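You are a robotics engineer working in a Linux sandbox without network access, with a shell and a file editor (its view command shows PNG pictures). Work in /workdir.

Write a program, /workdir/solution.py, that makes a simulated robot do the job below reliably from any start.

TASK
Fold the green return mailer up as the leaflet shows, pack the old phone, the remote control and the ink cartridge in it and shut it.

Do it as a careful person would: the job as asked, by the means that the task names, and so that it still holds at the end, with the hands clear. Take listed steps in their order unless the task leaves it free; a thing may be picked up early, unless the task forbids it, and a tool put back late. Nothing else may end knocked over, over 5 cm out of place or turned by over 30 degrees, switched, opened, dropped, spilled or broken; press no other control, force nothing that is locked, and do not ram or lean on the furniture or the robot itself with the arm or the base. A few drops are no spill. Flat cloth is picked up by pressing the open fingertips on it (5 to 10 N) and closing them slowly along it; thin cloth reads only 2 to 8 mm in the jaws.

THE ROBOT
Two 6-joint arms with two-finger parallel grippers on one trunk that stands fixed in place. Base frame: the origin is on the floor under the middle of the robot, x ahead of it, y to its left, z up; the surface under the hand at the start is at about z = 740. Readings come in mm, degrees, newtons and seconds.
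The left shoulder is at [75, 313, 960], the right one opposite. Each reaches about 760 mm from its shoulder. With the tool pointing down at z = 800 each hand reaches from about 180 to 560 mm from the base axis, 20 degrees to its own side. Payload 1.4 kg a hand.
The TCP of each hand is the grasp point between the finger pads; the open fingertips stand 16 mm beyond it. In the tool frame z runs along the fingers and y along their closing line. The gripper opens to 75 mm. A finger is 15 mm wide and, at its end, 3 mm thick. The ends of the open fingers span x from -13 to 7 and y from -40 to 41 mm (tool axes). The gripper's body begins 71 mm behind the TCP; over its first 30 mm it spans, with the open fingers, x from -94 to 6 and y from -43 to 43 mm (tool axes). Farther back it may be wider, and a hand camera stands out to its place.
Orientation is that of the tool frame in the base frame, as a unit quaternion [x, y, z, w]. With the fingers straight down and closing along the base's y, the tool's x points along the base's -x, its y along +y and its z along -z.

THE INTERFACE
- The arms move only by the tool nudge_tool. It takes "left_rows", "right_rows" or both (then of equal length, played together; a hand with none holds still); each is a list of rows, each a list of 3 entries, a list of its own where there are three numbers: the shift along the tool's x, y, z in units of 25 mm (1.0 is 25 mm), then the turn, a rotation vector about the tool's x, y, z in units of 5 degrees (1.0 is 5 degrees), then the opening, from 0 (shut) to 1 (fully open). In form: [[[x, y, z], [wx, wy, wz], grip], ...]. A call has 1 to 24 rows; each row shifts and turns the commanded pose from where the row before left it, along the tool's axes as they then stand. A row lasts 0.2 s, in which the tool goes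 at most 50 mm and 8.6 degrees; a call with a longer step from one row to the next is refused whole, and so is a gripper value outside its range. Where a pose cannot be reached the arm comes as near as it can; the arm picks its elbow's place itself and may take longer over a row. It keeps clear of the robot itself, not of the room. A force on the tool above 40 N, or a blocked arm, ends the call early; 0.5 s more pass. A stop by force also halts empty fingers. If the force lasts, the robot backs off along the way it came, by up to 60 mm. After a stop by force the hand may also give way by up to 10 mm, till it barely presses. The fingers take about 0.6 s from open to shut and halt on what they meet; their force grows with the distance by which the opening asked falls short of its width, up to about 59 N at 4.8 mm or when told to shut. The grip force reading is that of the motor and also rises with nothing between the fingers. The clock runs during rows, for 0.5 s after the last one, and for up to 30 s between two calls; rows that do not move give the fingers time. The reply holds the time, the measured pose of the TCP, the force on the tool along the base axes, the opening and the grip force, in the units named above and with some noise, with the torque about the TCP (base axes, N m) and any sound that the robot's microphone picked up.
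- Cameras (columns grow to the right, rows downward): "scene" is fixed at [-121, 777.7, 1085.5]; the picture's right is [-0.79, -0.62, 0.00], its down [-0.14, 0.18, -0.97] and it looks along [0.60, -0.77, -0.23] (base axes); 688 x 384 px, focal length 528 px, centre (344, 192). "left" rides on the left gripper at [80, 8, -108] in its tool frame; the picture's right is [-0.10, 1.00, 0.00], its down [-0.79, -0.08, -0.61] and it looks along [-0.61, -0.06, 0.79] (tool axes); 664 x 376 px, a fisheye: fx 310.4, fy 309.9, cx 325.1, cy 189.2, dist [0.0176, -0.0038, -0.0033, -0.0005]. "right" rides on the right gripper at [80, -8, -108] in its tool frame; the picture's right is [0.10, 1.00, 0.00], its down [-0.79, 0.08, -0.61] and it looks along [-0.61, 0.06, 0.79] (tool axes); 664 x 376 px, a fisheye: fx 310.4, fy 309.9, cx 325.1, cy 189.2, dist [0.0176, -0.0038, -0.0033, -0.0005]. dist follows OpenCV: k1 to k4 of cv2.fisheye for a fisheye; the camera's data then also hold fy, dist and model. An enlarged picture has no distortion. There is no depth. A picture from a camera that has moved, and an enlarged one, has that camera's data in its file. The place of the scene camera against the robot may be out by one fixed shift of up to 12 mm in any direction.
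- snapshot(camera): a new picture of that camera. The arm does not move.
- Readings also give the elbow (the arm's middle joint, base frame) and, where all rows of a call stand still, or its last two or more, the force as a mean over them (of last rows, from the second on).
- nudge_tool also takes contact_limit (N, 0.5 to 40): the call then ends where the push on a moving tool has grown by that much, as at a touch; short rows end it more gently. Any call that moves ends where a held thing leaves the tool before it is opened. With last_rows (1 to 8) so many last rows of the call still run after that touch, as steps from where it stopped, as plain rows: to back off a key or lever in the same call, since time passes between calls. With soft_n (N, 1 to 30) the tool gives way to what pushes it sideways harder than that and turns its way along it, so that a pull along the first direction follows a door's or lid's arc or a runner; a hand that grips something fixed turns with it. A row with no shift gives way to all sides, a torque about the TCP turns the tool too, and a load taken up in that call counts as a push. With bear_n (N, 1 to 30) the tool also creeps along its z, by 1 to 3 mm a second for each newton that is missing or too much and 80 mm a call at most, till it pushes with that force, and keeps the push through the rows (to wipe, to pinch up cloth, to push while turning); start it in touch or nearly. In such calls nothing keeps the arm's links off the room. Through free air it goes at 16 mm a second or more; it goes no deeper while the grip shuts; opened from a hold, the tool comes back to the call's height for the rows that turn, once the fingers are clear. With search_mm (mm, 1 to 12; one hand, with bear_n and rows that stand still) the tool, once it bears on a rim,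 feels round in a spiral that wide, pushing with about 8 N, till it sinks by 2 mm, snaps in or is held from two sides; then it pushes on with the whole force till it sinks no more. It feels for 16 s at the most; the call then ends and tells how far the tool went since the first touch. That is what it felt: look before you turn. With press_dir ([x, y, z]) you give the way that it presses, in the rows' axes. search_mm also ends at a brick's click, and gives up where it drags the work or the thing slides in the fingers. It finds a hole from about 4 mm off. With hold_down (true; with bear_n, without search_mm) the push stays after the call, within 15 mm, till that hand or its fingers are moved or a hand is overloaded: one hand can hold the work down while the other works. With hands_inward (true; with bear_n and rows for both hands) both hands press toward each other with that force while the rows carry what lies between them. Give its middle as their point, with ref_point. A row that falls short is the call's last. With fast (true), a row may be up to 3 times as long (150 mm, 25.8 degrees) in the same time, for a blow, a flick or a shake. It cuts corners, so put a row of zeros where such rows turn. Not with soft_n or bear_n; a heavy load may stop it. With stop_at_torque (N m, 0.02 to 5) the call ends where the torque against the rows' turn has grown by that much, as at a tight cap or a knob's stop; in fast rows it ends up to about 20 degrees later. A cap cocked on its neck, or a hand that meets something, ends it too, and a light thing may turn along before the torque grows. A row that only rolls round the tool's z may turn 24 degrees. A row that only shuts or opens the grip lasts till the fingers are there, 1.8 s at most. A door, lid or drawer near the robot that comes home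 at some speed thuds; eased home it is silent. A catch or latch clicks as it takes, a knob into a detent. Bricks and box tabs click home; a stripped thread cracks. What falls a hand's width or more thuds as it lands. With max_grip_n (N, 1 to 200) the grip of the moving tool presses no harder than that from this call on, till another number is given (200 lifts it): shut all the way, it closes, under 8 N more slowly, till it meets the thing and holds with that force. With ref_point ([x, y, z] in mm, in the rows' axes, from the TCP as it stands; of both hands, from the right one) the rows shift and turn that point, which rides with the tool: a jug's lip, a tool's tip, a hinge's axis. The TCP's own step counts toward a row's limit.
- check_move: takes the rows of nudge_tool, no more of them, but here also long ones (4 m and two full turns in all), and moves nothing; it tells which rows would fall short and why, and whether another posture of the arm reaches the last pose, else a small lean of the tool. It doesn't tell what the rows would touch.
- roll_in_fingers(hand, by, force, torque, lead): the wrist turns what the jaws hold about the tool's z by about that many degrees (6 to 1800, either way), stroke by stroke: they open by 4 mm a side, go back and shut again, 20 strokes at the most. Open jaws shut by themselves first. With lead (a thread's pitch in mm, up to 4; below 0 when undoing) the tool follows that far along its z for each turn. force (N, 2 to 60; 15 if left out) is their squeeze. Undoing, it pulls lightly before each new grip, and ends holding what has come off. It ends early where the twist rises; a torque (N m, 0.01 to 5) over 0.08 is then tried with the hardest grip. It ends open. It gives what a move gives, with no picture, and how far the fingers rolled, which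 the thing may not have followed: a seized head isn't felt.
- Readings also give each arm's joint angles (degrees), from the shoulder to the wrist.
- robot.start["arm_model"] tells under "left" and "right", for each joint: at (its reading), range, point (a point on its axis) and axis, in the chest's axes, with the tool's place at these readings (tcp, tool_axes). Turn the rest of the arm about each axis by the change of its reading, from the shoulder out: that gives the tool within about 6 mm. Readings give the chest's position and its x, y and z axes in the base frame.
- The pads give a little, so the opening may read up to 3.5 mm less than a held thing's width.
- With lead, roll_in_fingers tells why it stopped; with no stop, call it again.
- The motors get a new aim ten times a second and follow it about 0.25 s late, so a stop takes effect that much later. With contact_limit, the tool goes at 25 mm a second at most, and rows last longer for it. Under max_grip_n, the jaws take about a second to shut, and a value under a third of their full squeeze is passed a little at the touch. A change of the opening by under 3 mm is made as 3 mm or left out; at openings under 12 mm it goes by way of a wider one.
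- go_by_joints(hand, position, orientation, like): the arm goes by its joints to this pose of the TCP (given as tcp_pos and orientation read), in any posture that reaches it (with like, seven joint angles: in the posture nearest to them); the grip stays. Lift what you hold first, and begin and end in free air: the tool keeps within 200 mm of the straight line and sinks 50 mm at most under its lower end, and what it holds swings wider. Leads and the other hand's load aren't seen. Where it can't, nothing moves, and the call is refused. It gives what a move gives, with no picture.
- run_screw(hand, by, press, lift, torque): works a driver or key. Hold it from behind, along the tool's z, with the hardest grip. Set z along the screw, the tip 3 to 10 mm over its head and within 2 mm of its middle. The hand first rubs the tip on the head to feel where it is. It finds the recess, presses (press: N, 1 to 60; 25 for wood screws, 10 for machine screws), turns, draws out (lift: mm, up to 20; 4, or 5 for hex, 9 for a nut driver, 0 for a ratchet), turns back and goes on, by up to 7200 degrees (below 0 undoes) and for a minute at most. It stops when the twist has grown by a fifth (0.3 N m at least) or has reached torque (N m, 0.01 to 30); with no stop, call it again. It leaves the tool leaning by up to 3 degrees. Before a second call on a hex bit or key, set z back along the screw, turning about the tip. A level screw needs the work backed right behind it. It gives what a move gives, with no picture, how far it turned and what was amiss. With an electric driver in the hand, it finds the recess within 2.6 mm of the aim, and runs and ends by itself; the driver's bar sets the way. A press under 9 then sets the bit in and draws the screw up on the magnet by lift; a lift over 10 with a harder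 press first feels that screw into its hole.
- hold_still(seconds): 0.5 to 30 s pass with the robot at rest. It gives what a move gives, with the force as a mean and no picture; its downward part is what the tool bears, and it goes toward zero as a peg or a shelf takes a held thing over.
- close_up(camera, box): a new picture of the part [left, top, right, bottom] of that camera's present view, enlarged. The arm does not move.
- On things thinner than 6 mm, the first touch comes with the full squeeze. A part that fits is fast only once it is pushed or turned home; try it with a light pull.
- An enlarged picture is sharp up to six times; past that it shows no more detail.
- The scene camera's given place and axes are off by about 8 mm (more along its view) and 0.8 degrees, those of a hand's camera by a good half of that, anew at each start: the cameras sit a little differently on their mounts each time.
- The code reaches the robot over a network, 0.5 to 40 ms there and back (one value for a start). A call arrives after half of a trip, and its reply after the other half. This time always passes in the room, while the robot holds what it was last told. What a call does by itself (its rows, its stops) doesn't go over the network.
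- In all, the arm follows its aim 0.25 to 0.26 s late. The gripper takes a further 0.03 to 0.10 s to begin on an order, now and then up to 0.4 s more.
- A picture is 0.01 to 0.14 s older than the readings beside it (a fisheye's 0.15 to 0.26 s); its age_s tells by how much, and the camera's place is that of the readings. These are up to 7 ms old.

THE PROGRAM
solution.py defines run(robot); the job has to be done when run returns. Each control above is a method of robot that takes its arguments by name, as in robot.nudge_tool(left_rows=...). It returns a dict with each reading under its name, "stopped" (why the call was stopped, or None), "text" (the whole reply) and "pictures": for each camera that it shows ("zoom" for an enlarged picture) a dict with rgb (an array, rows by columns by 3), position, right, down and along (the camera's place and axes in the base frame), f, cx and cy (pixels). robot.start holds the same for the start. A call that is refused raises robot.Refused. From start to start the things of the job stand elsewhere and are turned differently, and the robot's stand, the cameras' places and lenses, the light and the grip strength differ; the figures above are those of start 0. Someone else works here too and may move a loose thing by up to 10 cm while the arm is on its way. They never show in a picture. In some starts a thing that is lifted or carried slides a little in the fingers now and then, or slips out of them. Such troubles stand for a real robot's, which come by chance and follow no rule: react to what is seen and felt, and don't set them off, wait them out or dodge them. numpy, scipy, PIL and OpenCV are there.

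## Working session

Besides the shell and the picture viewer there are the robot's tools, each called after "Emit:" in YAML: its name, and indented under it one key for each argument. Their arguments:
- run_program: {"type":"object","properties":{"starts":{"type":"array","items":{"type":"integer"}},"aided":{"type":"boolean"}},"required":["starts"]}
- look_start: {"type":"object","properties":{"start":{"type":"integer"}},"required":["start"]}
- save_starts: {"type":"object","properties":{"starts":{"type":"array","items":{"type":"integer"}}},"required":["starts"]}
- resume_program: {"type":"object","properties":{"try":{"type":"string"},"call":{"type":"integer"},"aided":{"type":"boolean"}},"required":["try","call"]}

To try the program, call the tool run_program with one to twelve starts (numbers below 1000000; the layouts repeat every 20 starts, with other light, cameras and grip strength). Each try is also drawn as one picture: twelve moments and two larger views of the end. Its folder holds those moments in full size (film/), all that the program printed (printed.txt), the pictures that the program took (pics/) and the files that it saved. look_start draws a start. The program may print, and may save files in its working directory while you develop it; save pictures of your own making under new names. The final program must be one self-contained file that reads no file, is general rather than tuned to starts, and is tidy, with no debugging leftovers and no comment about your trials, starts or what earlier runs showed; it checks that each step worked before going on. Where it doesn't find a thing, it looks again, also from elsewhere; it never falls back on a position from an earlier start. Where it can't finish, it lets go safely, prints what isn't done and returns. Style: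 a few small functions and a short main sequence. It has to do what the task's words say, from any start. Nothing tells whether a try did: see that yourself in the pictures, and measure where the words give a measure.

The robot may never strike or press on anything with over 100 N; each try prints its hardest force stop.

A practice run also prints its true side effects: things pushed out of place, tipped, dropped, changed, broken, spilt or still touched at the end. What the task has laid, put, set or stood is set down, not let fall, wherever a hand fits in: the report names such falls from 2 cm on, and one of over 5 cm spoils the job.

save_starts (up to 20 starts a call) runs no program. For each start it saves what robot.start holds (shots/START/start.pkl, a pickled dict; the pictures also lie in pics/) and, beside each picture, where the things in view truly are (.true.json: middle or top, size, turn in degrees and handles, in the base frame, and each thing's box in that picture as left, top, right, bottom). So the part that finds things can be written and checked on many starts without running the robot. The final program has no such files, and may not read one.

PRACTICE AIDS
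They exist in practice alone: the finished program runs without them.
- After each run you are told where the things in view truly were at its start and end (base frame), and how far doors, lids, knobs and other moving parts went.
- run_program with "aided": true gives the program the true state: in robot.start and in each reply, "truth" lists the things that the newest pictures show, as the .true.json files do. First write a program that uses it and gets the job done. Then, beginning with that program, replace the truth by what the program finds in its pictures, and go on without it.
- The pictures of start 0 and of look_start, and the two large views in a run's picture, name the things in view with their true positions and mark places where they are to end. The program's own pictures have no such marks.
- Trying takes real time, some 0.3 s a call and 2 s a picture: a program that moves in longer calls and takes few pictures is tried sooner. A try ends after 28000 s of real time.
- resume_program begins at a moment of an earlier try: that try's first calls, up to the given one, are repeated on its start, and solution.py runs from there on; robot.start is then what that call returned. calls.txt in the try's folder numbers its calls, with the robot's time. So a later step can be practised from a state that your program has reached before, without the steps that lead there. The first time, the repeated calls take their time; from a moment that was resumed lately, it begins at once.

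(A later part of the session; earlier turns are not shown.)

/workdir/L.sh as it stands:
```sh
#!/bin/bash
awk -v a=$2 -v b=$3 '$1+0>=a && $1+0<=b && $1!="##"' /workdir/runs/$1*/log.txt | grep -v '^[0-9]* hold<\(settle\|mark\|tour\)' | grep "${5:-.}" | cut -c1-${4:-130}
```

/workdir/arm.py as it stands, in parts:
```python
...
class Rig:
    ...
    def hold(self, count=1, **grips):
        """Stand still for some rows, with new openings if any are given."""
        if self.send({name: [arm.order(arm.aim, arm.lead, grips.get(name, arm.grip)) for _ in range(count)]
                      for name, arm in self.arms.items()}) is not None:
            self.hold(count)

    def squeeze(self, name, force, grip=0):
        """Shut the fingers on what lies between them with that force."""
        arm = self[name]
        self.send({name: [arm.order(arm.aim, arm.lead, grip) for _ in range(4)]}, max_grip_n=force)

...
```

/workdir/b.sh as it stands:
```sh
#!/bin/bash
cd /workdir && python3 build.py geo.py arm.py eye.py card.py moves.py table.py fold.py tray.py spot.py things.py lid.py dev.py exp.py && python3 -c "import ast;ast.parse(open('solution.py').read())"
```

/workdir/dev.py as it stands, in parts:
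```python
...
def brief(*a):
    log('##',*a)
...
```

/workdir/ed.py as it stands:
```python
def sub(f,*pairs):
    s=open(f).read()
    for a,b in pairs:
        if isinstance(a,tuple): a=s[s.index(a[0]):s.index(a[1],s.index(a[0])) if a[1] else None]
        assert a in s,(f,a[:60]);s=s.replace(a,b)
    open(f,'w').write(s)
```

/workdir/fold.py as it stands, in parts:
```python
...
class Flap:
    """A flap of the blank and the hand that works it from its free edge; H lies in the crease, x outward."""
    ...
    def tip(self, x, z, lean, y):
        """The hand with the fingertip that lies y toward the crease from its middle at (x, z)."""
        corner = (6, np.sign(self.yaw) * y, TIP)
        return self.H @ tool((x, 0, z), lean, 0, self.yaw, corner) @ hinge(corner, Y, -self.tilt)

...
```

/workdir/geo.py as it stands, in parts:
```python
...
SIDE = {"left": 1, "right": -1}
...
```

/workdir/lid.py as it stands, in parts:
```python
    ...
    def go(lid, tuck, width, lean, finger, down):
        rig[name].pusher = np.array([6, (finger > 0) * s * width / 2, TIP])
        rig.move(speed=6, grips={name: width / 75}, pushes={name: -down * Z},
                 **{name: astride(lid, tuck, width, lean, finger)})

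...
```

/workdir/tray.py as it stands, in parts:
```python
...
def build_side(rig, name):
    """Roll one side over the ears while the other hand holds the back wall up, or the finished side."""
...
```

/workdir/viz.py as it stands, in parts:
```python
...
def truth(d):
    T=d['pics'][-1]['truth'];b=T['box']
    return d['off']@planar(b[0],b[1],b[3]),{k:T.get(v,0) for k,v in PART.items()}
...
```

```bash
cd /workdir && cat arm.py
```

```text
from geo import *
# -------------------------------------------------------------------- arms

JOINTS = [0, 1, 3, 4, 5, 6]
FRICTION = np.array([0.37, 0.3, 0.83, 0.6, 0.65, 0.6])  # degrees that an unloaded joint trails its aim
LOAD_FRICTION = np.array([0, 0.72, 0, 1.2, 0, 0])
STIFFNESS = np.array([80, 80, 80, 10, 10, 10]) * 1000 * np.radians(1) ** 2  # N mm for a degree of lag and of turn
TIP = 16.0


class Arm:
    """Kinematics of one arm, with the errors of its joints and of its camera's mount."""

    def __init__(self, start, name):
        model, chest = start["arm_model"][name], np.array(start["chest position"])
        self.name = name
        self.home = np.array(model["at"])[JOINTS]
        self.range = np.array(model["range"])[JOINTS]
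        self.points = np.array(model["point"])[JOINTS] + chest
        self.axes = np.array([unit(model["axis"][j]) for j in JOINTS])
        self.cross = [np.cross(np.eye(3), a) for a in self.axes]
        self.tool = frame(square(model["tool_axes"]), model["tcp"] + chest)
        self.q = self.home
        self.read(start)
        self.given_mount = inv(self.fk(self.q)) @ camera_pose(start["pictures"][name])
        self.set_errors(np.zeros(18))
        self.grip, self.pusher, self.trim, self.clear = 1.0, TIP * Z, np.eye(4), None
        self.relax()
        self.command = self.sent = self.fk(self.q)

    def set_errors(self, errors):
        self.errors = errors
        self.offset, self.shift, self.sag = errors[:6], errors[6:9], errors[9:12]
        self.mount = frame(twist(errors[12:])[:3, :3] @ self.given_mount[:3, :3],
                           self.given_mount[:3, 3] + errors[12:15])

    def read(self, reply):
        pose = frame(Rotation.from_quat(reply[self.name + "_orientation"]).as_matrix(),
                     reply[self.name + "_tcp_pos"])
        self.q = self.ik(pose, np.array(reply[self.name + "_joint angles"])[JOINTS], -5)[0]
        self.width = reply[self.name + "_gripper_width"]
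        self.force = np.array(reply[self.name + "_ft_force"])

    def relax(self):
        """Aim at the present posture, without any push."""
        self.aim, self.lead, self.push = self.q, np.zeros(6), np.zeros(3)

    def chain(self, q):
        R, p, points, axes = np.eye(3), np.zeros(3), [], []
        for point, axis, K, t in zip(self.points, self.axes, self.cross, np.radians(q - self.home)):
            points.append(R @ point + p)
            axes.append(R @ axis)
            R = R @ (np.eye(3) + np.sin(t) * K + (1 - np.cos(t)) * K @ K)
            p = points[-1] - R @ point
        return frame(R, p) @ self.tool, np.array(points), np.array(axes)

    def fk(self, q):
        return self.chain(q)[0]

    def jacobian(self, q):
        T, points, axes = self.chain(q)
        return T, np.vstack([np.radians(np.cross(axes, T[:3, 3] - points).T), axes.T])

    def ik(self, pose, q, margin=0.0):
        weight = np.array([1, 1, 1, 3, 3, 3.0])
        for _ in range(40):
            T, J = self.jacobian(q)
            miss, J = gap(T, pose) * weight, J * weight[:, None]
            if np.linalg.norm(miss) < 0.03:
                break
            step = np.linalg.solve(J.T @ J + 0.02 * np.eye(6), J.T @ miss)
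            q = np.clip(q + step * min(1, 20 / np.abs(step).max()),
                        self.range[:, 0] + margin, self.range[:, 1] - margin)
        return q, np.linalg.norm(miss)

    def load(self, q):
        """Each joint's lever on the hand's weight, in units of 300 mm."""
        T, points, axes = self.chain(q)
        return (np.cross(apply(T, (-38, 0, -110)) - points, -Z / 300) * axes).sum(1)

    def friction(self, q):
        return FRICTION + LOAD_FRICTION * np.abs(self.load(q))

    def bend(self, q):
        """True joint angles less the read ones."""
        return self.offset + np.r_[0, self.sag, 0, 0] * self.load(q)

    def true(self, q):
        return frame(p=self.shift) @ self.fk(q + self.bend(q))

    def solve(self, pose, q):
        """Joint readings at which the tool truly stands at the pose, and by how much it misses."""
        miss = 0
        for _ in range(2):
            bend = self.bend(q)
            q, miss = self.ik(frame(p=-self.shift) @ pose, q + bend, -4)
            q = q - bend
        kept = np.clip(q, self.range[:, 0] + 2.5, self.range[:, 1] - 2.5)
        return kept, miss + 4 * np.abs(kept - q).sum()

    @property
    def pose(self):
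        return self.true(self.q)

    @property
    def goal(self):
        return self.true(self.aim)

    def order(self, aim, lead, grip):
        """The next pose to command on the way to the given joint aim, with the opening."""
        T, J = self.jacobian(aim)
        effort = np.r_[self.push, np.radians(np.cross(T[:3, :3] @ self.pusher, self.push))] @ J
        target = self.fk(aim + lead + effort / STIFFNESS)
        step = gap(self.command, target)
        part = min(1, 44 / (np.linalg.norm(step[:3]) + 1e-9), 8.3 / (np.linalg.norm(step[3:]) + 1e-9))
        self.command = blend(self.command, target, part)
        self.aim, self.lead, self.grip, self.arrived = aim, lead, grip, part == 1
        return self.command.copy(), float(grip)

    def rows(self, orders):
        """Orders as rows of the robot's tools."""
        steps = [gap(np.eye(4), inv(a) @ b) for a, (b, _) in zip([self.sent] + [pose for pose, _ in orders], orders)]
        return [[(d[:3] / 25).tolist(), (d[3:] / 5).tolist(), grip] for d, (_, grip) in zip(steps, orders)]

    def lead_for(self, aim):
        """The lead that overcomes each joint's friction on the way to the aim."""
        friction = self.friction(aim)
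        return np.clip(self.lead + 8 * (aim - self.aim), -friction, friction)


def camera_pose(picture):
    return frame(square([picture["right"], picture["down"], picture["along"]]), picture["position"])


def steps(start, poses, speed):
    """Poses at most `speed` mm apart along a path through the given ones."""
    path = []
    for pose in poses:
        d = gap(start, pose)
        n = int(np.ceil(max(np.linalg.norm(d[:3]) / speed, np.linalg.norm(d[3:]) / min(7, speed / 2), 1e-6)))
        path += [blend(start, pose, (i + 1) / n) for i in range(n)]
        start = pose
    return path


class Rig:
    """The robot: moves in true poses, and keeps what is known of the mailer."""

    def __init__(self, robot):
        self.robot = robot
        self.arms = {name: Arm(robot.start, name) for name in HANDS}
        self.heard = []
        self.box, self.angle, self.latched, self.edge = planar(340, 0, 0), {}, set(), None

    def __getitem__(self, name):
        return self.arms[name]

    def rehearse(self, orders):
        """Shift orders that come too near the trunk away from it, and tell what still falls short."""
        if not any(np.abs(row[:2]).max() > 0.001 for name in orders for row in self[name].rows(orders[name])):
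            return None
        for _ in range(9):
            rows = {name + "_rows": self[name].rows([(frame(p=-4 * X) @ pose, grip) for pose, grip in orders[name]])
                    for name in orders}
            short = re.findall(r"(left|right) hand would fall short: row ([\d, ]+) \((.*)", self.robot.check_move(**rows)["text"])
            if not any("robot's body" in why for _, _, why in short):
                break
            for name, numbers, why in short:
                for number in re.findall(r"\d+", numbers):
                    orders[name][int(number) - 1][0][0, 3] += 3
        return short

    def send(self, orders, **options):
        """Carry out orders; if a change in the grip ends them early, tell at which."""
        for first in range(0, len(next(iter(orders.values()))), 24):
            part = {name: poses[first:first + 24] for name, poses in orders.items()}
            trouble = self.rehearse(part)
            if not trouble:
                self.reply = self.robot.nudge_tool(**{name + "_rows": self[name].rows(part[name]) for name in part}, **options)
                self.heard += [str(self.reply[key]) for key in self.reply if "sound" in key or "hear" in key]
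                trouble = self.reply["stopped"] or [self.reply[key] for key in self.reply if "out of reach" in key]
                for name, arm in self.arms.items():
                    arm.read(self.reply)
                    arm.sent = arm.fk(arm.q) if trouble else part[name][-1][0] if name in part else arm.sent
            if trouble:
                for arm in self.arms.values():
                    arm.command = arm.sent
                if "held thing left" in trouble:
                    return first + int(re.search(r"row (\d+)", self.reply["text"])[1]) - 1
                for name in orders:
                    self[name].relax()
                raise Failed("a move was cut short: %s" % (trouble,))

    def play(self, paths, grips, pushes):
        """Play paths of equal length, one pose to a row, while the pushes change evenly to the given ones."""
        plans, rows, stages = {name: [] for name in paths}, {name: [] for name in paths}, []
        pushes = {name: pushes.get(name, self[name].push) for name in paths}
        for name, path in paths.items():
            q = self[name].aim
            for pose in path:
                q, miss = self[name].solve(pose, q)
                if miss > 8:
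                    raise Failed("the %s hand cannot reach %s" % (name, pose[:3, 3].round()))
                plans[name].append(q)
        for done, aims in enumerate(zip(*plans.values())):
            for name, push in pushes.items():
                self[name].push = self[name].push + (push - self[name].push) / (len(plans[name]) - done)
            leads = [self[name].lead_for(aim) for name, aim in zip(plans, aims)]
            while not stages or stages[-1] < done or not all(self[name].arrived for name in plans):
                stages.append(done)
                for name, aim, lead in zip(plans, aims, leads):
                    rows[name].append(self[name].order(aim, lead, grips.get(name, self[name].grip)))
        at = self.send(rows)
        if at is not None:
            for name, plan in plans.items():
                self[name].aim = plan[stages[at]]
            self.hold(1)
            self.play({name: path[stages[at]:] for name, path in paths.items()}, grips, pushes)

    def move(self, speed=25, grips={}, pushes={}, **ways):
        """Move one hand or both, each to a pose or through a list of poses; both arrive together."""
        paths = {name: steps(self[name].goal, way if isinstance(way, list) else [way], speed)
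                 for name, way in ways.items()}
        count = max(map(len, paths.values()))
        for name, path in paths.items():
            path = [self[name].goal] + path
            at = np.arange(1, count + 1) * (len(path) - 1) / count
            paths[name] = [blend(path[min(int(t), len(path) - 2)], path[min(int(t), len(path) - 2) + 1],
                                 t - min(int(t), len(path) - 2)) for t in at]
        self.play(paths, grips, pushes)

    def bear(self, **pushes):
        """Change the forces with which hands push, where they are."""
        self.move(pushes=pushes, **{name: [self[name].goal] * 3 for name in pushes})

    def hold(self, count=1, **grips):
        """Stand still for some rows, with new openings if any are given."""
        if self.send({name: [arm.order(arm.aim, arm.lead, grips.get(name, arm.grip)) for _ in range(count)]
                      for name, arm in self.arms.items()}) is not None:
            self.hold(count)

    def squeeze(self, name, force, grip=0):
        """Shut the fingers on what lies between them with that force."""
        arm = self[name]
        self.send({name: [arm.order(arm.aim, arm.lead, grip) for _ in range(4)]}, max_grip_n=force)

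    def settle(self, *names, within=0.8, tries=5):
        """In free air: work each joint up to its aim."""
        before = {name: np.inf for name in names}
        self.hold(1)
        for _ in range(tries):
            rows = {}
            for name in names:
                arm = self[name]
                off = gap(arm.pose, arm.goal)
                if np.linalg.norm(off[:3]) > within or np.linalg.norm(off[3:]) > within:
                    miss, friction = arm.aim - arm.q, arm.friction(arm.q)
                    stuck = np.abs(arm.q - before[name]) < 0.02
                    lead = np.where(miss * arm.lead > 0, arm.lead + miss + 0.15 * stuck * friction * np.sign(miss),
                                    0.85 * friction * np.sign(miss))
                    lead = np.clip(np.where(np.abs(miss) > 0.06 + 0.1 * (np.arange(6) > 2), lead, arm.lead), -3, 3)
                    rows[name], before[name] = [arm.order(arm.aim, lead, arm.grip) for _ in range(3)], arm.q
            if not rows:
                return
            self.send(rows)

    def anchor(self, name):
        """In free air: command the aim outright, since stops and opening a grip shift the commanded pose."""
        arm = self[name]
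        arm.command = arm.sent = arm.fk(arm.aim)
        arm.lead, arm.push = np.zeros(6), np.zeros(3)
        arm.read(self.robot.go_by_joints(hand=name, position=arm.command[:3, 3].tolist(),
                                         orientation=Rotation.from_matrix(arm.command[:3, :3]).as_quat().tolist(),
                                         like=np.insert(arm.aim, 2, 0).tolist()))

    def look(self, name):
        """A picture of a hand's camera at rest, with the joint readings that belong to it."""
        arm = self[name]
        for _ in range(4):
            picture = self.robot.snapshot(camera=name)["pictures"][name]
            picture["hand"], picture["q"] = name, arm.ik(camera_pose(picture) @ inv(arm.given_mount), arm.q, -5)[0]
            if np.all(np.abs(gap(arm.pose, arm.true(picture["q"]))) < (2.5, 2.5, 2.5, 0.6, 0.6, 0.6)):
                break
            self.hold(2)
        picture["into"], picture["clear"] = arm.trim @ inv(self.camera(picture)), arm.clear
        return picture

    def camera(self, picture):
        arm = self[picture["hand"]]
        return arm.true(picture["q"]) @ arm.mount
```

```bash
cd /workdir && sed -n 1,33p dev.py && cp exp.py exp_full.py && cat > exp.py <<'E'
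def latch(rig, name):
    flap, arm = side_wall(rig, name, 10, 35), rig[name]
    def bear(force, z=8):
        flap.go(3, [flap.tip(1.4, z, 0, -5)] * 3, force * np.array([-0.1, -0.1 * SIDE[name], -1]))
        rig.hold(2)
    arm.pusher, rig.heard = np.array([6, 0, -66]), []
    c=name[0]
    def S(): return 'w%.1f t%.1f i%.1f o%.1f f%d;'%(arm.width,rig.truth[c+'t'],rig.truth[c+'i'],rig.truth[c+'o'],np.linalg.norm(arm.force))
    for load,sq in ((0,4),(6,4),(6,8),(12,4),(12,8),(12,14),(16,8),(16,14),(12,8)):
        bear(0, 16);rig.hold(5, **{name: 14 / 75});a=S()
        for f in (6,12,16):
            if f<=load: bear(f)
        b=S();rig.squeeze(name,sq);d=S()
        for f in (12,16): bear(max(f,load))
        e=S();rig.hold(8, **{name: 14 / 75})
        brief('load',load,'sq',sq,a,b,d,e,S(),'click' in str(rig.heard))
        if 'click' in str(rig.heard): break
    raise KeyError
def side_wall(rig, name, u, tilt):
    s = SIDE[name]
    return Flap(rig, name, name + " outer", (-13 if u==-5 else u, s * 98.2, s * 90), 73.2, -s * 90, tilt=tilt)
def trial(rig):
    build_side(rig,'right')
E
./b.sh
```

```text
import pickle, glob, os, time, traceback, sys
np.set_printoptions(precision=1, suppress=True, linewidth=220)
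def log(*a):
    with open('log.txt','a') as f: print(*a,file=f)
def brief(*a):
    log('##',*a)
import builtins;print_=builtins.print
SHORT={'front wall':'F','back wall':'B','lid':'Lid','tuck flap':'Tuck'}
PART={'front':'F','back':'B','lid':'Lid','tuck':'Tuck'}
for _h in HANDS:
    for _t,_p,_k in(('front ear','front ear','fe'),('back ear','back ear','be'),('outer wall','outer','o'),('wall top','top','t'),('inner wall','inner','i'),('lid wing','wing','w')):
        SHORT[_h+' '+_t]=PART[_h+' '+_p]=_h[0]+_k
def I(v): return '['+' '.join('%d'%round(x) for x in v)+']'
def absorb(rig,reply):
    T=rig.__dict__.setdefault('truth',{})
    for x in reply.get('truth',[]):
        k=x['name'].replace('green return mailer ','')
        if k in SHORT: T[SHORT[k]]=x['now']
        elif k=='green return mailer': T['box']=(*x['centre'],x['yaw']+90,x['tilt'])
        elif k in('old phone','remote control','ink cartridge'): T[k.split()[-1][:4]]=(*x['centre'],x['yaw']+90,x.get('tilt',0))
def changes(rig):
    old=rig.__dict__.setdefault('old',{});ch=[]
    for k,a in rig.__dict__.get('truth',{}).items():
        if np.abs(np.array(a)-np.array(old.get(k,0))).max()>1.5: ch.append('%s=%s'%(k,I(a) if np.ndim(a) else '%.0f'%a));old[k]=a
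    return ' '.join(ch)
def who():
    f=sys._getframe(2);n=[]
    while f:
        c=f.f_code.co_name
        if c not in('play','move','_logged','_track','<module>','run','trial','attempt','go','bear','<lambda>','_survey','send','hold') and f.f_globals is globals(): n.append(c)
        f=f.f_back
    return '<'.join(n[:2])
_send=Rig.send
```

Emit:
resume_program:
  try: "079_start78"
  call: 735
  aided: true

```text
start 78: the program ran to its end; ended at 739 s after 57 calls; force stops 0; side effects: return box right side is still touched; return box left side is still touched; return box left inner is still touched; return box right roll is still touched; picture: runs/080_start78/film.png
truly, at the start (base frame, mm): green return mailer middle [267.0, 46.0, 741.0], turned -107.0 degrees; old phone middle [564.0, -188.0, 748.0], turned 130.0 degrees; green return mailer inside top [271.0, 45.0, 743.0], turned -107.0 degrees; remote control middle [485.0, 232.0, 748.0], turned 145.0 degrees; ink cartridge middle [597.0, 147.0, 748.0], turned -93.0 degrees; green return mailer right outer wall middle [228.0, -83.0, 741.0], turned to -0.0 degrees (shut 90.0, open 0.0); green return mailer left inner wall middle [328.0, 251.0, 741.0], turned to 0.0 degrees (shut 90.0, open 0.0); green return mailer left wall top middle [317.0, 214.0, 741.0], turned to 0.0 degrees (shut 90.0, open 0.0); green return mailer right back ear middle [320.0, -95.0, 741.0], turned to 0.0 degrees (shut 90.0, open 0.0); green return mailer right wall top middle [217.0, -121.0, 741.0], turned to 0.0 degrees (shut 90.0, open 0.0); green return mailer left outer wall middle [305.0, 176.0, 741.0], turned to -0.0 degrees (shut 90.0, open 0.0); green return mailer right inner wall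 middle [206.0, -159.0, 741.0], turned to 0.0 degrees (shut 90.0, open 0.0); green return mailer left back ear middle [389.0, 135.0, 741.0], turned to 0.0 degrees (shut 90.0, open 0.0); green return mailer right front ear middle [145.0, -43.0, 741.0], turned to -0.0 degrees (shut 90.0, open 0.0); green return mailer back wall middle [356.0, 20.0, 741.0], turned to -0.0 degrees (shut 90.0, open 0.0); green return mailer left front ear middle [213.0, 188.0, 741.0], turned to -0.0 degrees (shut 90.0, open 0.0)
truly, at the end (base frame, mm): green return mailer middle [376.0, 9.0, 741.0], turned -92.0 degrees; old phone middle [564.0, -188.0, 748.0], turned 130.0 degrees; green return mailer inside top [380.0, 9.0, 743.0], turned -92.0 degrees; remote control middle [485.0, 232.0, 748.0], turned 145.0 degrees; ink cartridge middle [607.0, 151.0, 748.0], turned -88.0 degrees; green return mailer left inner wall middle [379.0, 100.0, 779.0], turned to 90.8 degrees (shut 90.0, open 0.0); green return mailer left outer wall middle [379.0, 107.0, 778.0], turned to 90.0 degrees (shut 90.0, open 0.0); green return mailer right inner wall middle [372.0, -83.0, 779.0], turned to 98.1 degrees (shut 90.0, open 0.0); green return mailer right outer wall middle [372.0, -90.0, 778.0], turned to 89.7 degrees (shut 90.0, open 0.0); green return mailer right front ear middle [340.0, -85.0, 777.0], turned to 89.5 degrees (shut 90.0, open 0.0); green return mailer left back ear middle [410.0, 103.0, 777.0], turned to 89.6 degrees (shut 90.0, open 0.0); green return mailer left front ear middle [347.0, 105.0, 777.0], turned to 89.6 degrees (shut 90.0, open 0.0); green return mailer left wall top middle [379.0, 103.0, 815.0], turned to 89.6 degrees (shut 90.0, open 0.0); green return mailer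 right back ear middle [404.0, -87.0, 777.0], turned to 89.5 degrees (shut 90.0, open 0.0); green return mailer right wall top middle [372.0, -86.0, 815.0], turned to 82.2 degrees (shut 90.0, open 0.0); green return mailer front wall middle [318.0, 11.0, 778.0], turned to 88.6 degrees (shut 90.0, open 0.0)
truly, parts that move: green return mailer right outer wall turns from 90 (shut) to 0 (open) degrees: -0 at the start, -0.2 to 90.4 on the way, 89.7 at the end; green return mailer left inner wall turns from 90 (shut) to 0 (open) degrees: 0 at the start, 0 to 134.5 on the way, 90.8 at the end; green return mailer left wall top turns from 90 (shut) to 0 (open) degrees: 0 at the start, -0.6 to 90.4 on the way, 89.6 at the end; green return mailer right back ear turns from 90 (shut) to 0 (open) degrees: 0 at the start, 0 to 152.3 on the way, 89.5 at the end; green return mailer right wall top turns from 90 (shut) to 0 (open) degrees: 0 at the start, -0.7 to 82.2 on the way, 82.2 at the end; green return mailer left outer wall turns from 90 (shut) to 0 (open) degrees: -0 at the start, -0.1 to 90.3 on the way, 90 at the end; green return mailer right inner wall turns from 90 (shut) to 0 (open) degrees: 0 at the start, 0 to 138.7 on the way, 98.1 at the end; green return mailer left back ear turns from 90 (shut) to 0 (open) degrees: 0 at the start, 0 to 154.2 on the way, 89.6 at the end
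```

```bash
cd /workdir && grep '^##' runs/080_start78/log.txt | cut -c1-220 | head -12; ./L.sh 080_start78 700 740 140 | grep -v "L\[.*R\[" | tail -24
```

```text
## 700 roll_and_latch<build_side [368 8 -2] e0.9,1.3,0.4 q0.92 ro=25/24 ri=27/28
## load 0 sq 4 w12.2 t54.5 i122.0 o90.4 f4; w12.2 t54.5 i122.0 o90.4 f4; w9.2 t58.9 i120.5 o90.4 f4; w9.4 t76.5 i103.7 o89.8 f25; w14.3 t82.2 i98.1 o89.7 f23; True
## 1752, in trial
700 build_side L[9 94 27] o[-1 0 -2] w8.8 
705 roll<roll_and_latch R[-16 -255 41] o[-8 1 -3] w62.0 ro=24
707 roll<roll_and_latch R[-14 -211 43] o[-6 4 -1] w62.0 ro=29
708 roll<roll_and_latch R[-12 -180 63] o[-4 4 1] w62.0 ro=49 ri=32
710 roll<roll_and_latch R[-11 -137 80] o[-3 2 0] w62.0 ro=75
712 roll<roll_and_latch R[-10 -109 81] o[-2 4 1] w62.0 ro=90 rbe=90 rt=4 ri=35
713 roll<roll_and_latch R[-7 -85 80] o[1 6 5] w62.0 rt=11 ri=56
714 roll<roll_and_latch R[-5 -73 73] o[2 3 6] w62.1 rt=14 ri=72
716 roll<roll_and_latch R[-6 -71 57] o[2 2 1] w55.2 box=[373 8 741 -3 0] rt=11 ri=104
718 roll<roll_and_latch R[-8 -73 43] o[0 2 -1] w47.8 ri=124
719 roll<roll_and_latch R[-8 -79 33] o[-1 1 0] w38.0 rt=9 ri=139
720 roll<roll_and_latch R[-7 -84 28] o[1 2 8] w26.4 rt=26 ri=134
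722 roll<roll_and_latch R[-7 -84 24] o[1 2 3] w26.4 rt=28
723 roll<roll_and_latch R[-6 -84 24] o[1 8 1] w26.3 
726 latch<roll_and_latch R[-6 -91 21] o[-19 4 2] w12.0 rt=54 ri=122
729 latch<roll_and_latch R[2 -93 17] o[-12 2 -2] w11.8 box=[375 8 741 -2 0]
732 squeeze<latch R[6 -94 17] o[-9 1 -2] w9.2 rt=59 ri=120
734 latch<roll_and_latch R[5 -94 15] o[-9 0 4] w9.1 f[-6 0 23] rt=63 ri=117
736 latch<roll_and_latch R[5 -94 14] o[-9 1 2] w9.4 f[-6 -1 25] rt=73 ri=107
```

```bash
cd /workdir && python3 - <<'E'
from ed import sub
sub('exp.py',('((0,4),(6,4),(6,8),(12,4),(12,8),(12,14),(16,8),(16,14),(12,8))','((0,14),(6,14),(10,14),(12,8),(12,14),(14,8),(14,14),(0,14),(16,8),(16,14),(19,8))'),
('for f in (6,12,16):','for f in (6,10,12,14,16,19):'),
('for f in (12,16): bear(max(f,load))','bear(max(12,load))'),
('e=S();rig.hold(8, **{name: 14 / 75})','e=S()\n        if rig.truth[c+"t"]<68: rig.hold(8, **{name: 14 / 75})'))
E
./b.sh
```

```text
(no output)
```

Emit:
resume_program:
  try: "079_start78"
  call: 735
  aided: true

```text
start 78: the program ran to its end; ended at 899 s after 229 calls; force stops 0; side effects: return box right side is still touched; return box right inner is still touched; return box left side is still touched; return box left inner is still touched; return box right roll is still touched; picture: runs/081_start78/film.png
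truly, at the start (base frame, mm): green return mailer middle [267.0, 46.0, 741.0], turned -107.0 degrees; old phone middle [564.0, -188.0, 748.0], turned 130.0 degrees; green return mailer inside top [271.0, 45.0, 743.0], turned -107.0 degrees; remote control middle [485.0, 232.0, 748.0], turned 145.0 degrees; ink cartridge middle [597.0, 147.0, 748.0], turned -93.0 degrees; green return mailer right outer wall middle [228.0, -83.0, 741.0], turned to -0.0 degrees (shut 90.0, open 0.0); green return mailer left inner wall middle [328.0, 251.0, 741.0], turned to 0.0 degrees (shut 90.0, open 0.0); green return mailer left wall top middle [317.0, 214.0, 741.0], turned to 0.0 degrees (shut 90.0, open 0.0); green return mailer right back ear middle [320.0, -95.0, 741.0], turned to 0.0 degrees (shut 90.0, open 0.0); green return mailer right wall top middle [217.0, -121.0, 741.0], turned to 0.0 degrees (shut 90.0, open 0.0); green return mailer left outer wall middle [305.0, 176.0, 741.0], turned to -0.0 degrees (shut 90.0, open 0.0); green return mailer right inner wall middle [206.0, -159.0, 741.0], turned to 0.0 degrees (shut 90.0, open 0.0); green return mailer left back ear middle [389.0, 135.0, 741.0], turned to 0.0 degrees (shut 90.0, open 0.0); green return mailer right front ear middle [145.0, -43.0, 741.0], turned to -0.0 degrees (shut 90.0, open 0.0); green return mailer back wall middle [356.0, 20.0, 741.0], turned to -0.0 degrees (shut 90.0, open 0.0); green return mailer left front ear middle [213.0, 188.0, 741.0], turned to -0.0 degrees (shut 90.0, open 0.0)
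truly, at the end (base frame, mm): green return mailer middle [379.0, 9.0, 741.0], turned -92.0 degrees; old phone middle [564.0, -188.0, 748.0], turned 130.0 degrees; green return mailer inside top [383.0, 9.0, 743.0], turned -92.0 degrees; remote control middle [485.0, 232.0, 748.0], turned 145.0 degrees; ink cartridge middle [607.0, 151.0, 748.0], turned -88.0 degrees; green return mailer left outer wall middle [382.0, 107.0, 778.0], turned to 90.0 degrees (shut 90.0, open 0.0); green return mailer right outer wall middle [375.0, -89.0, 778.0], turned to 90.4 degrees (shut 90.0, open 0.0); green return mailer right inner wall middle [375.0, -81.0, 781.0], turned to 109.0 degrees (shut 90.0, open 0.0); green return mailer right back ear middle [406.0, -87.0, 777.0], turned to 90.8 degrees (shut 90.0, open 0.0); green return mailer right front ear middle [343.0, -84.0, 777.0], turned to 90.8 degrees (shut 90.0, open 0.0); green return mailer left wall top middle [382.0, 104.0, 815.0], turned to 89.5 degrees (shut 90.0, open 0.0); green return mailer right wall top middle [375.0, -86.0, 816.0], turned to 69.0 degrees (shut 90.0, open 0.0); green return mailer left lid wing middle [442.0, 121.0, 869.0], turned to 0.4 degrees (shut 90.0, open 0.0); green return mailer back wall middle [435.0, 7.0, 778.0], turned to 89.5 degrees (shut 90.0, open 0.0); green return mailer front wall middle [321.0, 11.0, 778.0], turned to 88.2 degrees (shut 90.0, open 0.0); green return mailer right lid wing middle [433.0, -108.0, 869.0], turned to 0.6 degrees (shut 90.0, open 0.0)
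truly, parts that move: green return mailer right outer wall turns from 90 (shut) to 0 (open) degrees: -0 at the start, -0 to 90.4 on the way, 90.4 at the end; green return mailer left inner wall turns from 90 (shut) to 0 (open) degrees: 0 at the start, 0 to 90.9 on the way, 90.9 at the end; green return mailer left wall top turns from 90 (shut) to 0 (open) degrees: 0 at the start, 0 to 89.8 on the way, 89.5 at the end; green return mailer right back ear turns from 90 (shut) to 0 (open) degrees: 0 at the start, 0 to 90.8 on the way, 90.8 at the end; green return mailer right wall top turns from 90 (shut) to 0 (open) degrees: 0 at the start, 0 to 72.7 on the way, 69 at the end; green return mailer left outer wall turns from 90 (shut) to 0 (open) degrees: -0 at the start, -0 to 90.3 on the way, 90 at the end; green return mailer right inner wall turns from 90 (shut) to 0 (open) degrees: 0 at the start, 0 to 138.1 on the way, 109 at the end; green return mailer left back ear turns from 90 (shut) to 0 (open) degrees: 0 at the start, 0 to 0 on the way, 0 at the end
```

```bash
cd /workdir && grep '^## load' runs/081_start78/log.txt | cut -c9-220 | head -12
```

```text
0 sq 14 w13.5 t53.1 i122.3 o90.3 f4; w13.5 t53.1 i122.3 o90.3 f4; w8.8 t58.9 i120.7 o90.4 f4; w8.8 t60.8 i118.9 o90.3 f24; w13.9 t69.5 i106.4 o89.7 f22; False
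6 sq 14 w14.0 t60.8 i114.7 o90.0 f4; w13.9 t64.5 i111.2 o89.9 f15; w9.0 t71.8 i108.3 o90.3 f16; w8.8 t72.6 i107.5 o90.2 f23; w8.8 t72.6 i107.5 o90.2 f23; False
10 sq 14 w14.0 t65.5 i111.9 o90.0 f4; w14.0 t70.2 i105.8 o89.8 f18; w12.7 t69.3 i107.0 o90.1 f20; w12.6 t69.2 i107.2 o90.1 f21; w12.6 t69.2 i107.2 o90.1 f21; False
12 sq 8 w13.7 t64.9 i112.8 o90.0 f3; w13.7 t69.3 i108.0 o90.3 f20; w11.8 t68.9 i108.6 o90.3 f20; w11.7 t68.9 i108.6 o90.3 f20; w11.7 t68.9 i108.6 o90.3 f20; False
12 sq 14 w14.0 t63.7 i113.7 o90.0 f5; w14.3 t69.3 i107.6 o90.3 f20; w11.8 t68.8 i108.3 o90.4 f22; w11.3 t68.8 i108.7 o90.3 f21; w11.3 t68.8 i108.7 o90.3 f21; False
14 sq 8 w13.9 t64.7 i112.9 o90.0 f4; w13.9 t69.5 i107.5 o90.2 f20; w12.0 t68.8 i108.3 o90.4 f20; w12.0 t68.8 i108.4 o90.3 f21; w12.0 t68.8 i108.4 o90.3 f21; False
14 sq 14 w14.0 t63.8 i113.6 o90.0 f3; w14.3 t69.3 i107.7 o90.3 f23; w11.7 t68.8 i108.3 o90.4 f22; w11.4 t68.8 i108.5 o90.3 f22; w11.4 t68.8 i108.5 o90.3 f22; False
0 sq 14 w13.9 t65.1 i112.7 o90.0 f4; w13.9 t65.1 i112.7 o90.0 f4; w8.8 t65.1 i114.8 o90.2 f1; w8.8 t65.4 i114.5 o90.3 f20; w14.0 t70.4 i105.6 o89.7 f20; False
16 sq 8 w13.9 t64.5 i111.7 o89.9 f3; w13.9 t70.7 i105.1 o89.7 f23; w10.0 t68.8 i109.9 o90.3 f24; w9.8 t68.7 i110.1 o90.3 f24; w9.8 t68.7 i110.1 o90.3 f24; False
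16 sq 14 w13.7 t65.6 i112.7 o90.0 f4; w13.8 t69.4 i108.0 o90.3 f24; w11.1 t68.9 i108.8 o90.4 f24; w10.7 t68.9 i109.2 o90.3 f23; w10.7 t68.9 i109.2 o90.3 f23; False
19 sq 8 w13.7 t65.6 i112.6 o90.0 f4; w13.8 t69.4 i108.3 o90.3 f25; w11.3 t69.0 i108.8 o90.4 f27; w11.1 t69.0 i109.0 o90.4 f26; w11.1 t69.0 i109.0 o90.4 f26; False
```

```bash
cd /workdir && python3 - <<'E'
from ed import sub
sub('exp.py',(("    for load,sq in","    raise KeyError"),'''    for sq,again in ((20,0),(40,0),(14,0),(20,0),(40,0),(30,0),(20,10),(30,10),(20,12),(20,16)):
        bear(0, 16);rig.hold(5, **{name: 14 / 75})
        for f in (6,12): bear(f)
        out=S();rig.squeeze(name,sq)
        for f in (10,8,6,4,2,0):
            if arm.width<9.8: break
            bear(f);out+=' %d:%.1f'%(f,arm.width)
        out+=' '+S()
        if again: bear(again);out+=S();rig.hold(8, **{name: 14 / 75});out+=S()
        brief('load sq',sq,out,'click' in str(rig.heard))
        if 'click' in str(rig.heard): break
'''))
E
sed -n 1,24p exp.py | tail -9; ./b.sh
```

```text
        out+=' '+S()
        if again: bear(again);out+=S();rig.hold(8, **{name: 14 / 75});out+=S()
        brief('load sq',sq,out,'click' in str(rig.heard))
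        if 'click' in str(rig.heard): break
    raise KeyError
def side_wall(rig, name, u, tilt):
    s = SIDE[name]
    return Flap(rig, name, name + " outer", (-13 if u==-5 else u, s * 98.2, s * 90), 73.2, -s * 90, tilt=tilt)
def trial(rig):
```

Emit:
resume_program:
  try: "079_start78"
  call: 735
  aided: true

```text
start 78: the program ran to its end; ended at 867 s after 192 calls; force stops 0; side effects: return box right side is still touched; return box left side is still touched; return box left inner is still touched; return box right roll is still touched; picture: runs/082_start78/film.png
truly, at the start (base frame, mm): green return mailer middle [267.0, 46.0, 741.0], turned -107.0 degrees; old phone middle [564.0, -188.0, 748.0], turned 130.0 degrees; green return mailer inside top [271.0, 45.0, 743.0], turned -107.0 degrees; remote control middle [485.0, 232.0, 748.0], turned 145.0 degrees; ink cartridge middle [597.0, 147.0, 748.0], turned -93.0 degrees; green return mailer right outer wall middle [228.0, -83.0, 741.0], turned to -0.0 degrees (shut 90.0, open 0.0); green return mailer left inner wall middle [328.0, 251.0, 741.0], turned to 0.0 degrees (shut 90.0, open 0.0); green return mailer left wall top middle [317.0, 214.0, 741.0], turned to 0.0 degrees (shut 90.0, open 0.0); green return mailer right back ear middle [320.0, -95.0, 741.0], turned to 0.0 degrees (shut 90.0, open 0.0); green return mailer right wall top middle [217.0, -121.0, 741.0], turned to 0.0 degrees (shut 90.0, open 0.0); green return mailer left outer wall middle [305.0, 176.0, 741.0], turned to -0.0 degrees (shut 90.0, open 0.0); green return mailer right inner wall middle [206.0, -159.0, 741.0], turned to 0.0 degrees (shut 90.0, open 0.0); green return mailer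 left back ear middle [389.0, 135.0, 741.0], turned to 0.0 degrees (shut 90.0, open 0.0); green return mailer right front ear middle [145.0, -43.0, 741.0], turned to -0.0 degrees (shut 90.0, open 0.0); green return mailer back wall middle [356.0, 20.0, 741.0], turned to -0.0 degrees (shut 90.0, open 0.0); green return mailer left front ear middle [213.0, 188.0, 741.0], turned to -0.0 degrees (shut 90.0, open 0.0)
truly, at the end (base frame, mm): green return mailer middle [379.0, 10.0, 741.0], turned -92.0 degrees; old phone middle [564.0, -188.0, 748.0], turned 130.0 degrees; green return mailer inside top [383.0, 10.0, 743.0], turned -92.0 degrees; remote control middle [485.0, 232.0, 748.0], turned 145.0 degrees; ink cartridge middle [607.0, 151.0, 748.0], turned -88.0 degrees; green return mailer left outer wall middle [382.0, 108.0, 778.0], turned to 90.0 degrees (shut 90.0, open 0.0); green return mailer right outer wall middle [376.0, -89.0, 778.0], turned to 89.9 degrees (shut 90.0, open 0.0); green return mailer right inner wall middle [376.0, -81.0, 781.0], turned to 108.9 degrees (shut 90.0, open 0.0); green return mailer right back ear middle [409.0, -86.0, 778.0], turned to 89.5 degrees (shut 90.0, open 0.0); green return mailer right front ear middle [344.0, -84.0, 778.0], turned to 89.5 degrees (shut 90.0, open 0.0); green return mailer left wall top middle [382.0, 105.0, 815.0], turned to 89.5 degrees (shut 90.0, open 0.0); green return mailer right wall top middle [376.0, -85.0, 816.0], turned to 69.7 degrees (shut 90.0, open 0.0); green return mailer left lid wing middle [444.0, 122.0, 869.0], turned to 0.4 degrees (shut 90.0, open 0.0); green return mailer back wall middle [437.0, 8.0, 778.0], turned to 87.5 degrees (shut 90.0, open 0.0); green return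 mailer front wall middle [321.0, 12.0, 778.0], turned to 87.5 degrees (shut 90.0, open 0.0); green return mailer right lid wing middle [437.0, -106.0, 869.0], turned to 0.6 degrees (shut 90.0, open 0.0)
truly, parts that move: green return mailer right outer wall turns from 90 (shut) to 0 (open) degrees: -0 at the start, -0 to 90.4 on the way, 89.9 at the end; green return mailer left inner wall turns from 90 (shut) to 0 (open) degrees: 0 at the start, 0 to 90.9 on the way, 90.9 at the end; green return mailer left wall top turns from 90 (shut) to 0 (open) degrees: 0 at the start, 0 to 89.8 on the way, 89.5 at the end; green return mailer right back ear turns from 90 (shut) to 0 (open) degrees: 0 at the start, 0 to 90.5 on the way, 89.5 at the end; green return mailer right wall top turns from 90 (shut) to 0 (open) degrees: 0 at the start, 0 to 73.6 on the way, 69.7 at the end; green return mailer left outer wall turns from 90 (shut) to 0 (open) degrees: -0 at the start, -0 to 90.3 on the way, 90 at the end; green return mailer right inner wall turns from 90 (shut) to 0 (open) degrees: 0 at the start, 0 to 138.1 on the way, 108.9 at the end; green return mailer left back ear turns from 90 (shut) to 0 (open) degrees: 0 at the start, 0 to 0 on the way, 0 at the end
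```

```bash
cd /workdir && grep '^## load' runs/082_start78/log.txt | cut -c9-220 | head -12
```

```text
sq 20 w12.3 t69.5 i108.1 o89.8 f21; w8.8 t71.9 i108.2 o90.3 f22; False
sq 40 w14.0 t70.0 i106.0 o89.7 f21; w8.7 t73.6 i106.6 o90.3 f21; False
sq 14 w13.7 t69.8 i106.4 o89.7 f22; 10:12.2 8:10.3 6:10.1 4:10.1 2:10.0 0:9.9 w9.9 t68.6 i110.4 o90.3 f13; False
sq 20 w13.8 t70.1 i106.2 o89.8 f22; 10:8.8 w8.8 t71.6 i108.5 o90.3 f20; False
sq 40 w13.9 t69.5 i107.2 o90.2 f21; w8.6 t71.0 i109.1 o90.3 f21; False
sq 30 w13.7 t69.2 i107.6 o90.3 f21; w8.7 t72.5 i107.7 o90.2 f20; False
sq 20 w14.0 t69.3 i108.2 o90.3 f21; 10:8.6 w8.6 t71.2 i108.9 o90.3 f19;w8.6 t71.2 i108.8 o90.3 f19;w13.8 t70.0 i106.9 o89.8 f20; False
sq 30 w13.8 t69.4 i107.4 o90.2 f21; w8.7 t73.2 i106.9 o90.3 f20;w8.6 t73.3 i106.9 o90.3 f18;w13.7 t69.7 i109.0 o89.9 f19; False
sq 20 w13.8 t70.2 i106.1 o89.8 f20; w9.0 t72.0 i108.1 o90.3 f20;w9.0 t72.3 i107.8 o90.3 f21;w14.0 t69.8 i108.8 o89.9 f21; False
sq 20 w14.0 t70.0 i106.1 o89.9 f21; 10:8.8 w8.8 t72.2 i107.9 o90.3 f20;w8.8 t72.5 i107.7 o90.3 f23;w14.0 t69.7 i108.9 o89.9 f25; False
```

```bash
cd /workdir && python3 - <<'E'
from ed import sub
sub('exp.py',(("    for sq,again in","    raise KeyError"),'''    for load,sq,soft in ((12,35,0),(12,35,4),(12,35,2),(12,35,1),(16,59,0),(19,59,0),(12,35,1),(12,35,2),(16,59,2),(12,35,1)):
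        bear(0, 16);rig.hold(5, **{name: 14 / 75})
        for f in (6,12,16,19):
            if f<=load: bear(f)
        rig.squeeze(name,sq);out=S()
        if soft: rig.squeeze(name,soft);out+=S()+'g%.1f '%rig.reply[name+'_grip_force']
        for f in (16,19,22,24,26):
            if rig.truth[c+'t']>76 or np.linalg.norm(arm.force)>32: break
            if f>load: bear(f);out+=' %d:%.1f'%(f,rig.truth[c+'t'])
        brief('load',load,sq,soft,out,S(),'click' in str(rig.heard))
        if 'click' in str(rig.heard): break
'''))
E
./b.sh
```

```text
(no output)
```

Emit:
resume_program:
  try: "079_start78"
  call: 735
  aided: true

```text
start 78: the program ran to its end; ended at 922 s after 281 calls; force stops 0; side effects: return box right side is still touched; return box right inner is still touched; return box left side is still touched; return box left inner is still touched; return box right roll is still touched; picture: runs/083_start78/film.png
truly, at the start (base frame, mm): green return mailer middle [267.0, 46.0, 741.0], turned -107.0 degrees; old phone middle [564.0, -188.0, 748.0], turned 130.0 degrees; green return mailer inside top [271.0, 45.0, 743.0], turned -107.0 degrees; remote control middle [485.0, 232.0, 748.0], turned 145.0 degrees; ink cartridge middle [597.0, 147.0, 748.0], turned -93.0 degrees; green return mailer right outer wall middle [228.0, -83.0, 741.0], turned to -0.0 degrees (shut 90.0, open 0.0); green return mailer left inner wall middle [328.0, 251.0, 741.0], turned to 0.0 degrees (shut 90.0, open 0.0); green return mailer left wall top middle [317.0, 214.0, 741.0], turned to 0.0 degrees (shut 90.0, open 0.0); green return mailer right back ear middle [320.0, -95.0, 741.0], turned to 0.0 degrees (shut 90.0, open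 0.0); green return mailer right wall top middle [217.0, -121.0, 741.0], turned to 0.0 degrees (shut 90.0, open 0.0); green return mailer left outer wall middle [305.0, 176.0, 741.0], turned to -0.0 degrees (shut 90.0, open 0.0); green return mailer right inner wall middle [206.0, -159.0, 741.0], turned to 0.0 degrees (shut 90.0, open 0.0); green return mailer left back ear middle [389.0, 135.0, 741.0], turned to 0.0 degrees (shut 90.0, open 0.0); green return mailer right front ear middle [145.0, -43.0, 741.0], turned to -0.0 degrees (shut 90.0, open 0.0); green return mailer back wall middle [356.0, 20.0, 741.0], turned to -0.0 degrees (shut 90.0, open 0.0); green return mailer left front ear middle [213.0, 188.0, 741.0], turned to -0.0 degrees (shut 90.0, open 0.0)
truly, at the end (base frame, mm): green return mailer middle [380.0, 12.0, 741.0], turned -92.0 degrees; old phone middle [564.0, -188.0, 748.0], turned 130.0 degrees; green return mailer inside top [384.0, 12.0, 743.0], turned -92.0 degrees; remote control middle [485.0, 232.0, 748.0], turned 145.0 degrees; ink cartridge middle [607.0, 151.0, 748.0], turned -88.0 degrees; green return mailer left outer wall middle [383.0, 110.0, 778.0], turned to 90.2 degrees (shut 90.0, open 0.0); green return mailer right outer wall middle [377.0, -86.0, 778.0], turned to 90.3 degrees (shut 90.0, open 0.0); green return mailer right inner wall middle [378.0, -80.0, 779.0], turned to 91.0 degrees (shut 90.0, open 0.0); green return mailer right front ear middle [346.0, -82.0, 777.0], turned to 89.8 degrees (shut 90.0, open 0.0); green return mailer right back ear middle [409.0, -84.0, 777.0], turned to 89.8 degrees (shut 90.0, open 0.0); green return mailer left wall top middle [383.0, 106.0, 815.0], turned to 89.3 degrees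 (shut 90.0, open 0.0); green return mailer right wall top middle [377.0, -83.0, 815.0], turned to 89.4 degrees (shut 90.0, open 0.0); green return mailer left lid wing middle [442.0, 124.0, 869.0], turned to 0.4 degrees (shut 90.0, open 0.0); green return mailer back wall middle [437.0, 10.0, 778.0], turned to 88.8 degrees (shut 90.0, open 0.0); green return mailer front wall middle [323.0, 13.0, 778.0], turned to 88.8 degrees (shut 90.0, open 0.0); green return mailer right lid wing middle [436.0, -104.0, 869.0], turned to 0.5 degrees (shut 90.0, open 0.0)
truly, parts that move: green return mailer right outer wall turns from 90 (shut) to 0 (open) degrees: -0 at the start, -0 to 90.4 on the way, 90.3 at the end; green return mailer left inner wall turns from 90 (shut) to 0 (open) degrees: 0 at the start, 0 to 91.1 on the way, 91.1 at the end; green return mailer left wall top turns from 90 (shut) to 0 (open) degrees: 0 at the start, 0 to 89.8 on the way, 89.3 at the end; green return mailer right back ear turns from 90 (shut) to 0 (open) degrees: 0 at the start, 0 to 90.1 on the way, 89.8 at the end; green return mailer right wall top turns from 90 (shut) to 0 (open) degrees: 0 at the start, 0 to 89.4 on the way, 89.4 at the end; green return mailer left outer wall turns from 90 (shut) to 0 (open) degrees: -0 at the start, -0 to 90.3 on the way, 90.2 at the end; green return mailer right inner wall turns from 90 (shut) to 0 (open) degrees: 0 at the start, 0 to 138.1 on the way, 91 at the end; green return mailer left back ear turns from 90 (shut) to 0 (open) degrees: 0 at the start, 0 to 0 on the way, 0 at the end
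```

```bash
cd /workdir && grep '^## load' runs/083_start78/log.txt | cut -c9-220 | head -12
```

```text
12 35 0 w8.7 t72.3 i107.8 o90.3 f23; 16:72.4 19:72.5 22:72.6 24:72.7 26:72.9 w8.6 t72.9 i107.3 o90.3 f32; False
12 35 4 w8.6 t71.4 i108.7 o90.3 f22;w8.6 t71.4 i108.7 o90.3 f23;g39.4  16:71.5 19:71.6 22:71.7 24:71.8 w8.6 t71.8 i108.3 o90.2 f33; False
12 35 2 w8.6 t72.9 i107.2 o90.3 f22;w8.6 t72.9 i107.2 o90.3 f22;g39.3  16:73.0 19:73.1 22:73.2 24:73.3 26:73.4 w8.6 t73.4 i106.7 o90.2 f29; False
12 35 1 w8.6 t71.1 i109.0 o90.3 f21;w8.6 t71.1 i108.9 o90.3 f22;g40.3  16:71.2 19:71.3 22:71.4 24:71.6 26:71.7 w8.6 t71.7 i108.4 o90.2 f31; False
16 59 0 w8.5 t71.7 i108.4 o90.0 f23; 19:71.8 22:71.9 24:72.0 26:72.0 w8.5 t72.0 i108.1 o90.0 f28; False
19 59 0 w8.5 t71.3 i108.8 o90.2 f26; 22:71.5 24:71.6 26:71.7 w8.5 t71.7 i108.4 o90.0 f31; False
12 35 1 w8.7 t70.9 i109.1 o90.3 f20;w8.7 t71.0 i109.1 o90.3 f21;g32.8  16:71.1 19:71.4 22:71.8 24:72.2 26:72.7 w8.7 t72.7 i107.4 o90.1 f29; False
12 35 2 w8.6 t71.2 i108.9 o90.3 f23;w8.6 t71.2 i108.9 o90.3 f22;g41.8  16:71.3 19:71.4 22:71.6 24:71.7 26:71.8 w8.5 t71.8 i108.3 o90.1 f32; False
16 59 2 w8.5 t70.5 i109.6 o90.0 f24;w9.4 t80.1 i100.2 o89.7 f23;g5.9  w9.4 t80.1 i100.2 o89.7 f23; False
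12 35 1 w8.8 t89.4 i91.0 o90.3 f20;w8.7 t89.4 i91.0 o90.3 f20;g37.7  w8.7 t89.4 i91.0 o90.3 f20; False
```

```bash
cd /workdir && grep -v '^##' runs/083_start78/log.txt | tail -22 | sed 's/L\[[^R]*R/R/' | cut -c1-120; grep -c click runs/083_start78/log.txt; sed -n 34,47p dev.py
```

```text
917 latch<roll_and_latch R[16 -90 16] o[1 4 4] w14.4 
918 latch<roll_and_latch R[16 -90 15] o[1 4 3] w14.4 f[-4 -1 19] rt=84 ri=96
919 latch<roll_and_latch R[17 -90 15] o[1 4 3] w14.4 f[-3 -1 20] rt=86 ri=94
920 squeeze<latch R[17 -90 14] o[2 4 3] w8.8 f[-4 -3 20] rt=89 ri=91
922 squeeze<latch R[17 -90 14] o[2 4 3] w8.7 f[-5 -3 20] 
    build_side(rig,'right')
    ~~~~~~~~~~^^^^^^^^^^^^^
  File "solution.py", line 1210, in build_side
    attempt(rig, "rolling the %s side" % name, lambda: name in rig.latched, roll_and_latch, name, hands=[name],
    ~~~~~~~^^^^^^^^^^^^^^^^^^^^^^^^^^^^^^^^^^^^^^^^^^^^^^^^^^^^^^^^^^^^^^^^^^^^^^^^^^^^^^^^^^^^^^^^^^^^^^^^^^^^
            worked=[name + " outer", name + " inner"])
            ^^^^^^^^^^^^^^^^^^^^^^^^^^^^^^^^^^^^^^^^^^
  File "solution.py", line 786, in attempt
    step(rig, *args)
    ~~~~^^^^^^^^^^^^
  File "solution.py", line 1194, in roll_and_latch
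    latch(rig, name)
    ~~~~~^^^^^^^^^^^
  File "solution.py", line 1749, in latch
    raise KeyError
KeyError

0
def _logged(rig,rows,**o):
    try: return _send(rig,rows,**o)
    finally:
        if 'reply' not in rig.__dict__: return
        absorb(rig,rig.reply);s=''
        for h in rows:
            a=rig[h];d=inv(rig.box)[:3,:3]@gap(a.goal,a.pose)[:3]
            s+=' %s%s o%s w%.1f'%(h[0].upper(),I(apply(inv(rig.box)@a.pose,TIP*Z)),I(d),a.width)+(' f%s'%I(a.force) if np.abs(a.push).max()>7 else '')
        snd=[str(v) for k,v in rig.reply.items() if 'sound' in k or 'hear' in k]
        log('%.0f'%rig.reply['time_s'],who()+s,changes(rig),*snd)
        t=[l[:90] for l in rig.reply['text'].split('\n') if ('stopped' in l and 'held thing' not in l) or 'out of reach' in l]
        if t: brief('!',who(),t)
Rig.send=_logged
_reh=Rig.rehearse
```

```bash
cd /workdir && ./L.sh 083_start78 900 918 200 | sed 's/L\[[^R]*R/R/' | cut -c1-110; grep -n -i "click\|sound\|hear" runs/083_start78/calls.txt | head; tail -3 runs/083_start78/calls.txt | cut -c1-200; ./L.sh 080_start78 735 740 200 | sed 's/L\[[^R]*R/R/' | cut -c1-110
```

```text
901 latch<roll_and_latch R[17 -91 20] o[2 4 1] w13.7 rt=67 ri=112
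902 latch<roll_and_latch R[17 -91 17] o[2 4 5] w13.7 rt=69 ri=109
903 latch<roll_and_latch R[17 -91 17] o[2 4 5] w13.7 
904 latch<roll_and_latch R[17 -90 16] o[2 4 5] w13.8 f[-3 -1 23] 
905 latch<roll_and_latch R[17 -90 16] o[2 4 5] w13.8 f[-2 -1 23] 
906 latch<roll_and_latch R[17 -90 16] o[2 4 4] w13.8 f[-4 -2 26] 
907 latch<roll_and_latch R[17 -90 16] o[2 4 4] w13.8 f[-4 -2 26] 
909 squeeze<latch R[17 -90 16] o[2 5 4] w8.5 f[-4 -2 24] 
910 squeeze<latch R[18 -90 15] o[3 4 3] w9.4 f[-5 -1 22] rt=80 ri=100
912 latch<roll_and_latch R[19 -90 19] o[4 4 -1] w9.4 
912 latch<roll_and_latch R[19 -90 19] o[4 4 -1] w9.4 
914 latch<roll_and_latch R[18 -92 19] o[3 3 -1] w14.3 
916 latch<roll_and_latch R[16 -90 16] o[1 4 5] w14.4 
917 latch<roll_and_latch R[16 -90 16] o[1 4 4] w14.4 
918 latch<roll_and_latch R[16 -90 15] o[1 4 3] w14.4 f[-4 -1 19] rt=84 ri=96
1014 918.7 s nudge_tool
1015 920.4 s nudge_tool
1016 921.8 s nudge_tool
735 latch<roll_and_latch R[5 -94 15] o[-9 0 3] w9.1 f[-6 0 21] rt=66 ri=114
736 latch<roll_and_latch R[5 -94 14] o[-9 1 2] w9.4 f[-6 -1 25] rt=73 ri=107
737 latch<roll_and_latch R[5 -94 13] o[-9 1 2] w9.4 f[-6 0 25] rt=76 ri=104
739 latch<roll_and_latch R[6 -92 13] o[-9 3 2] w14.3 f[-5 0 23] rt=82 ri=98 click, click
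```

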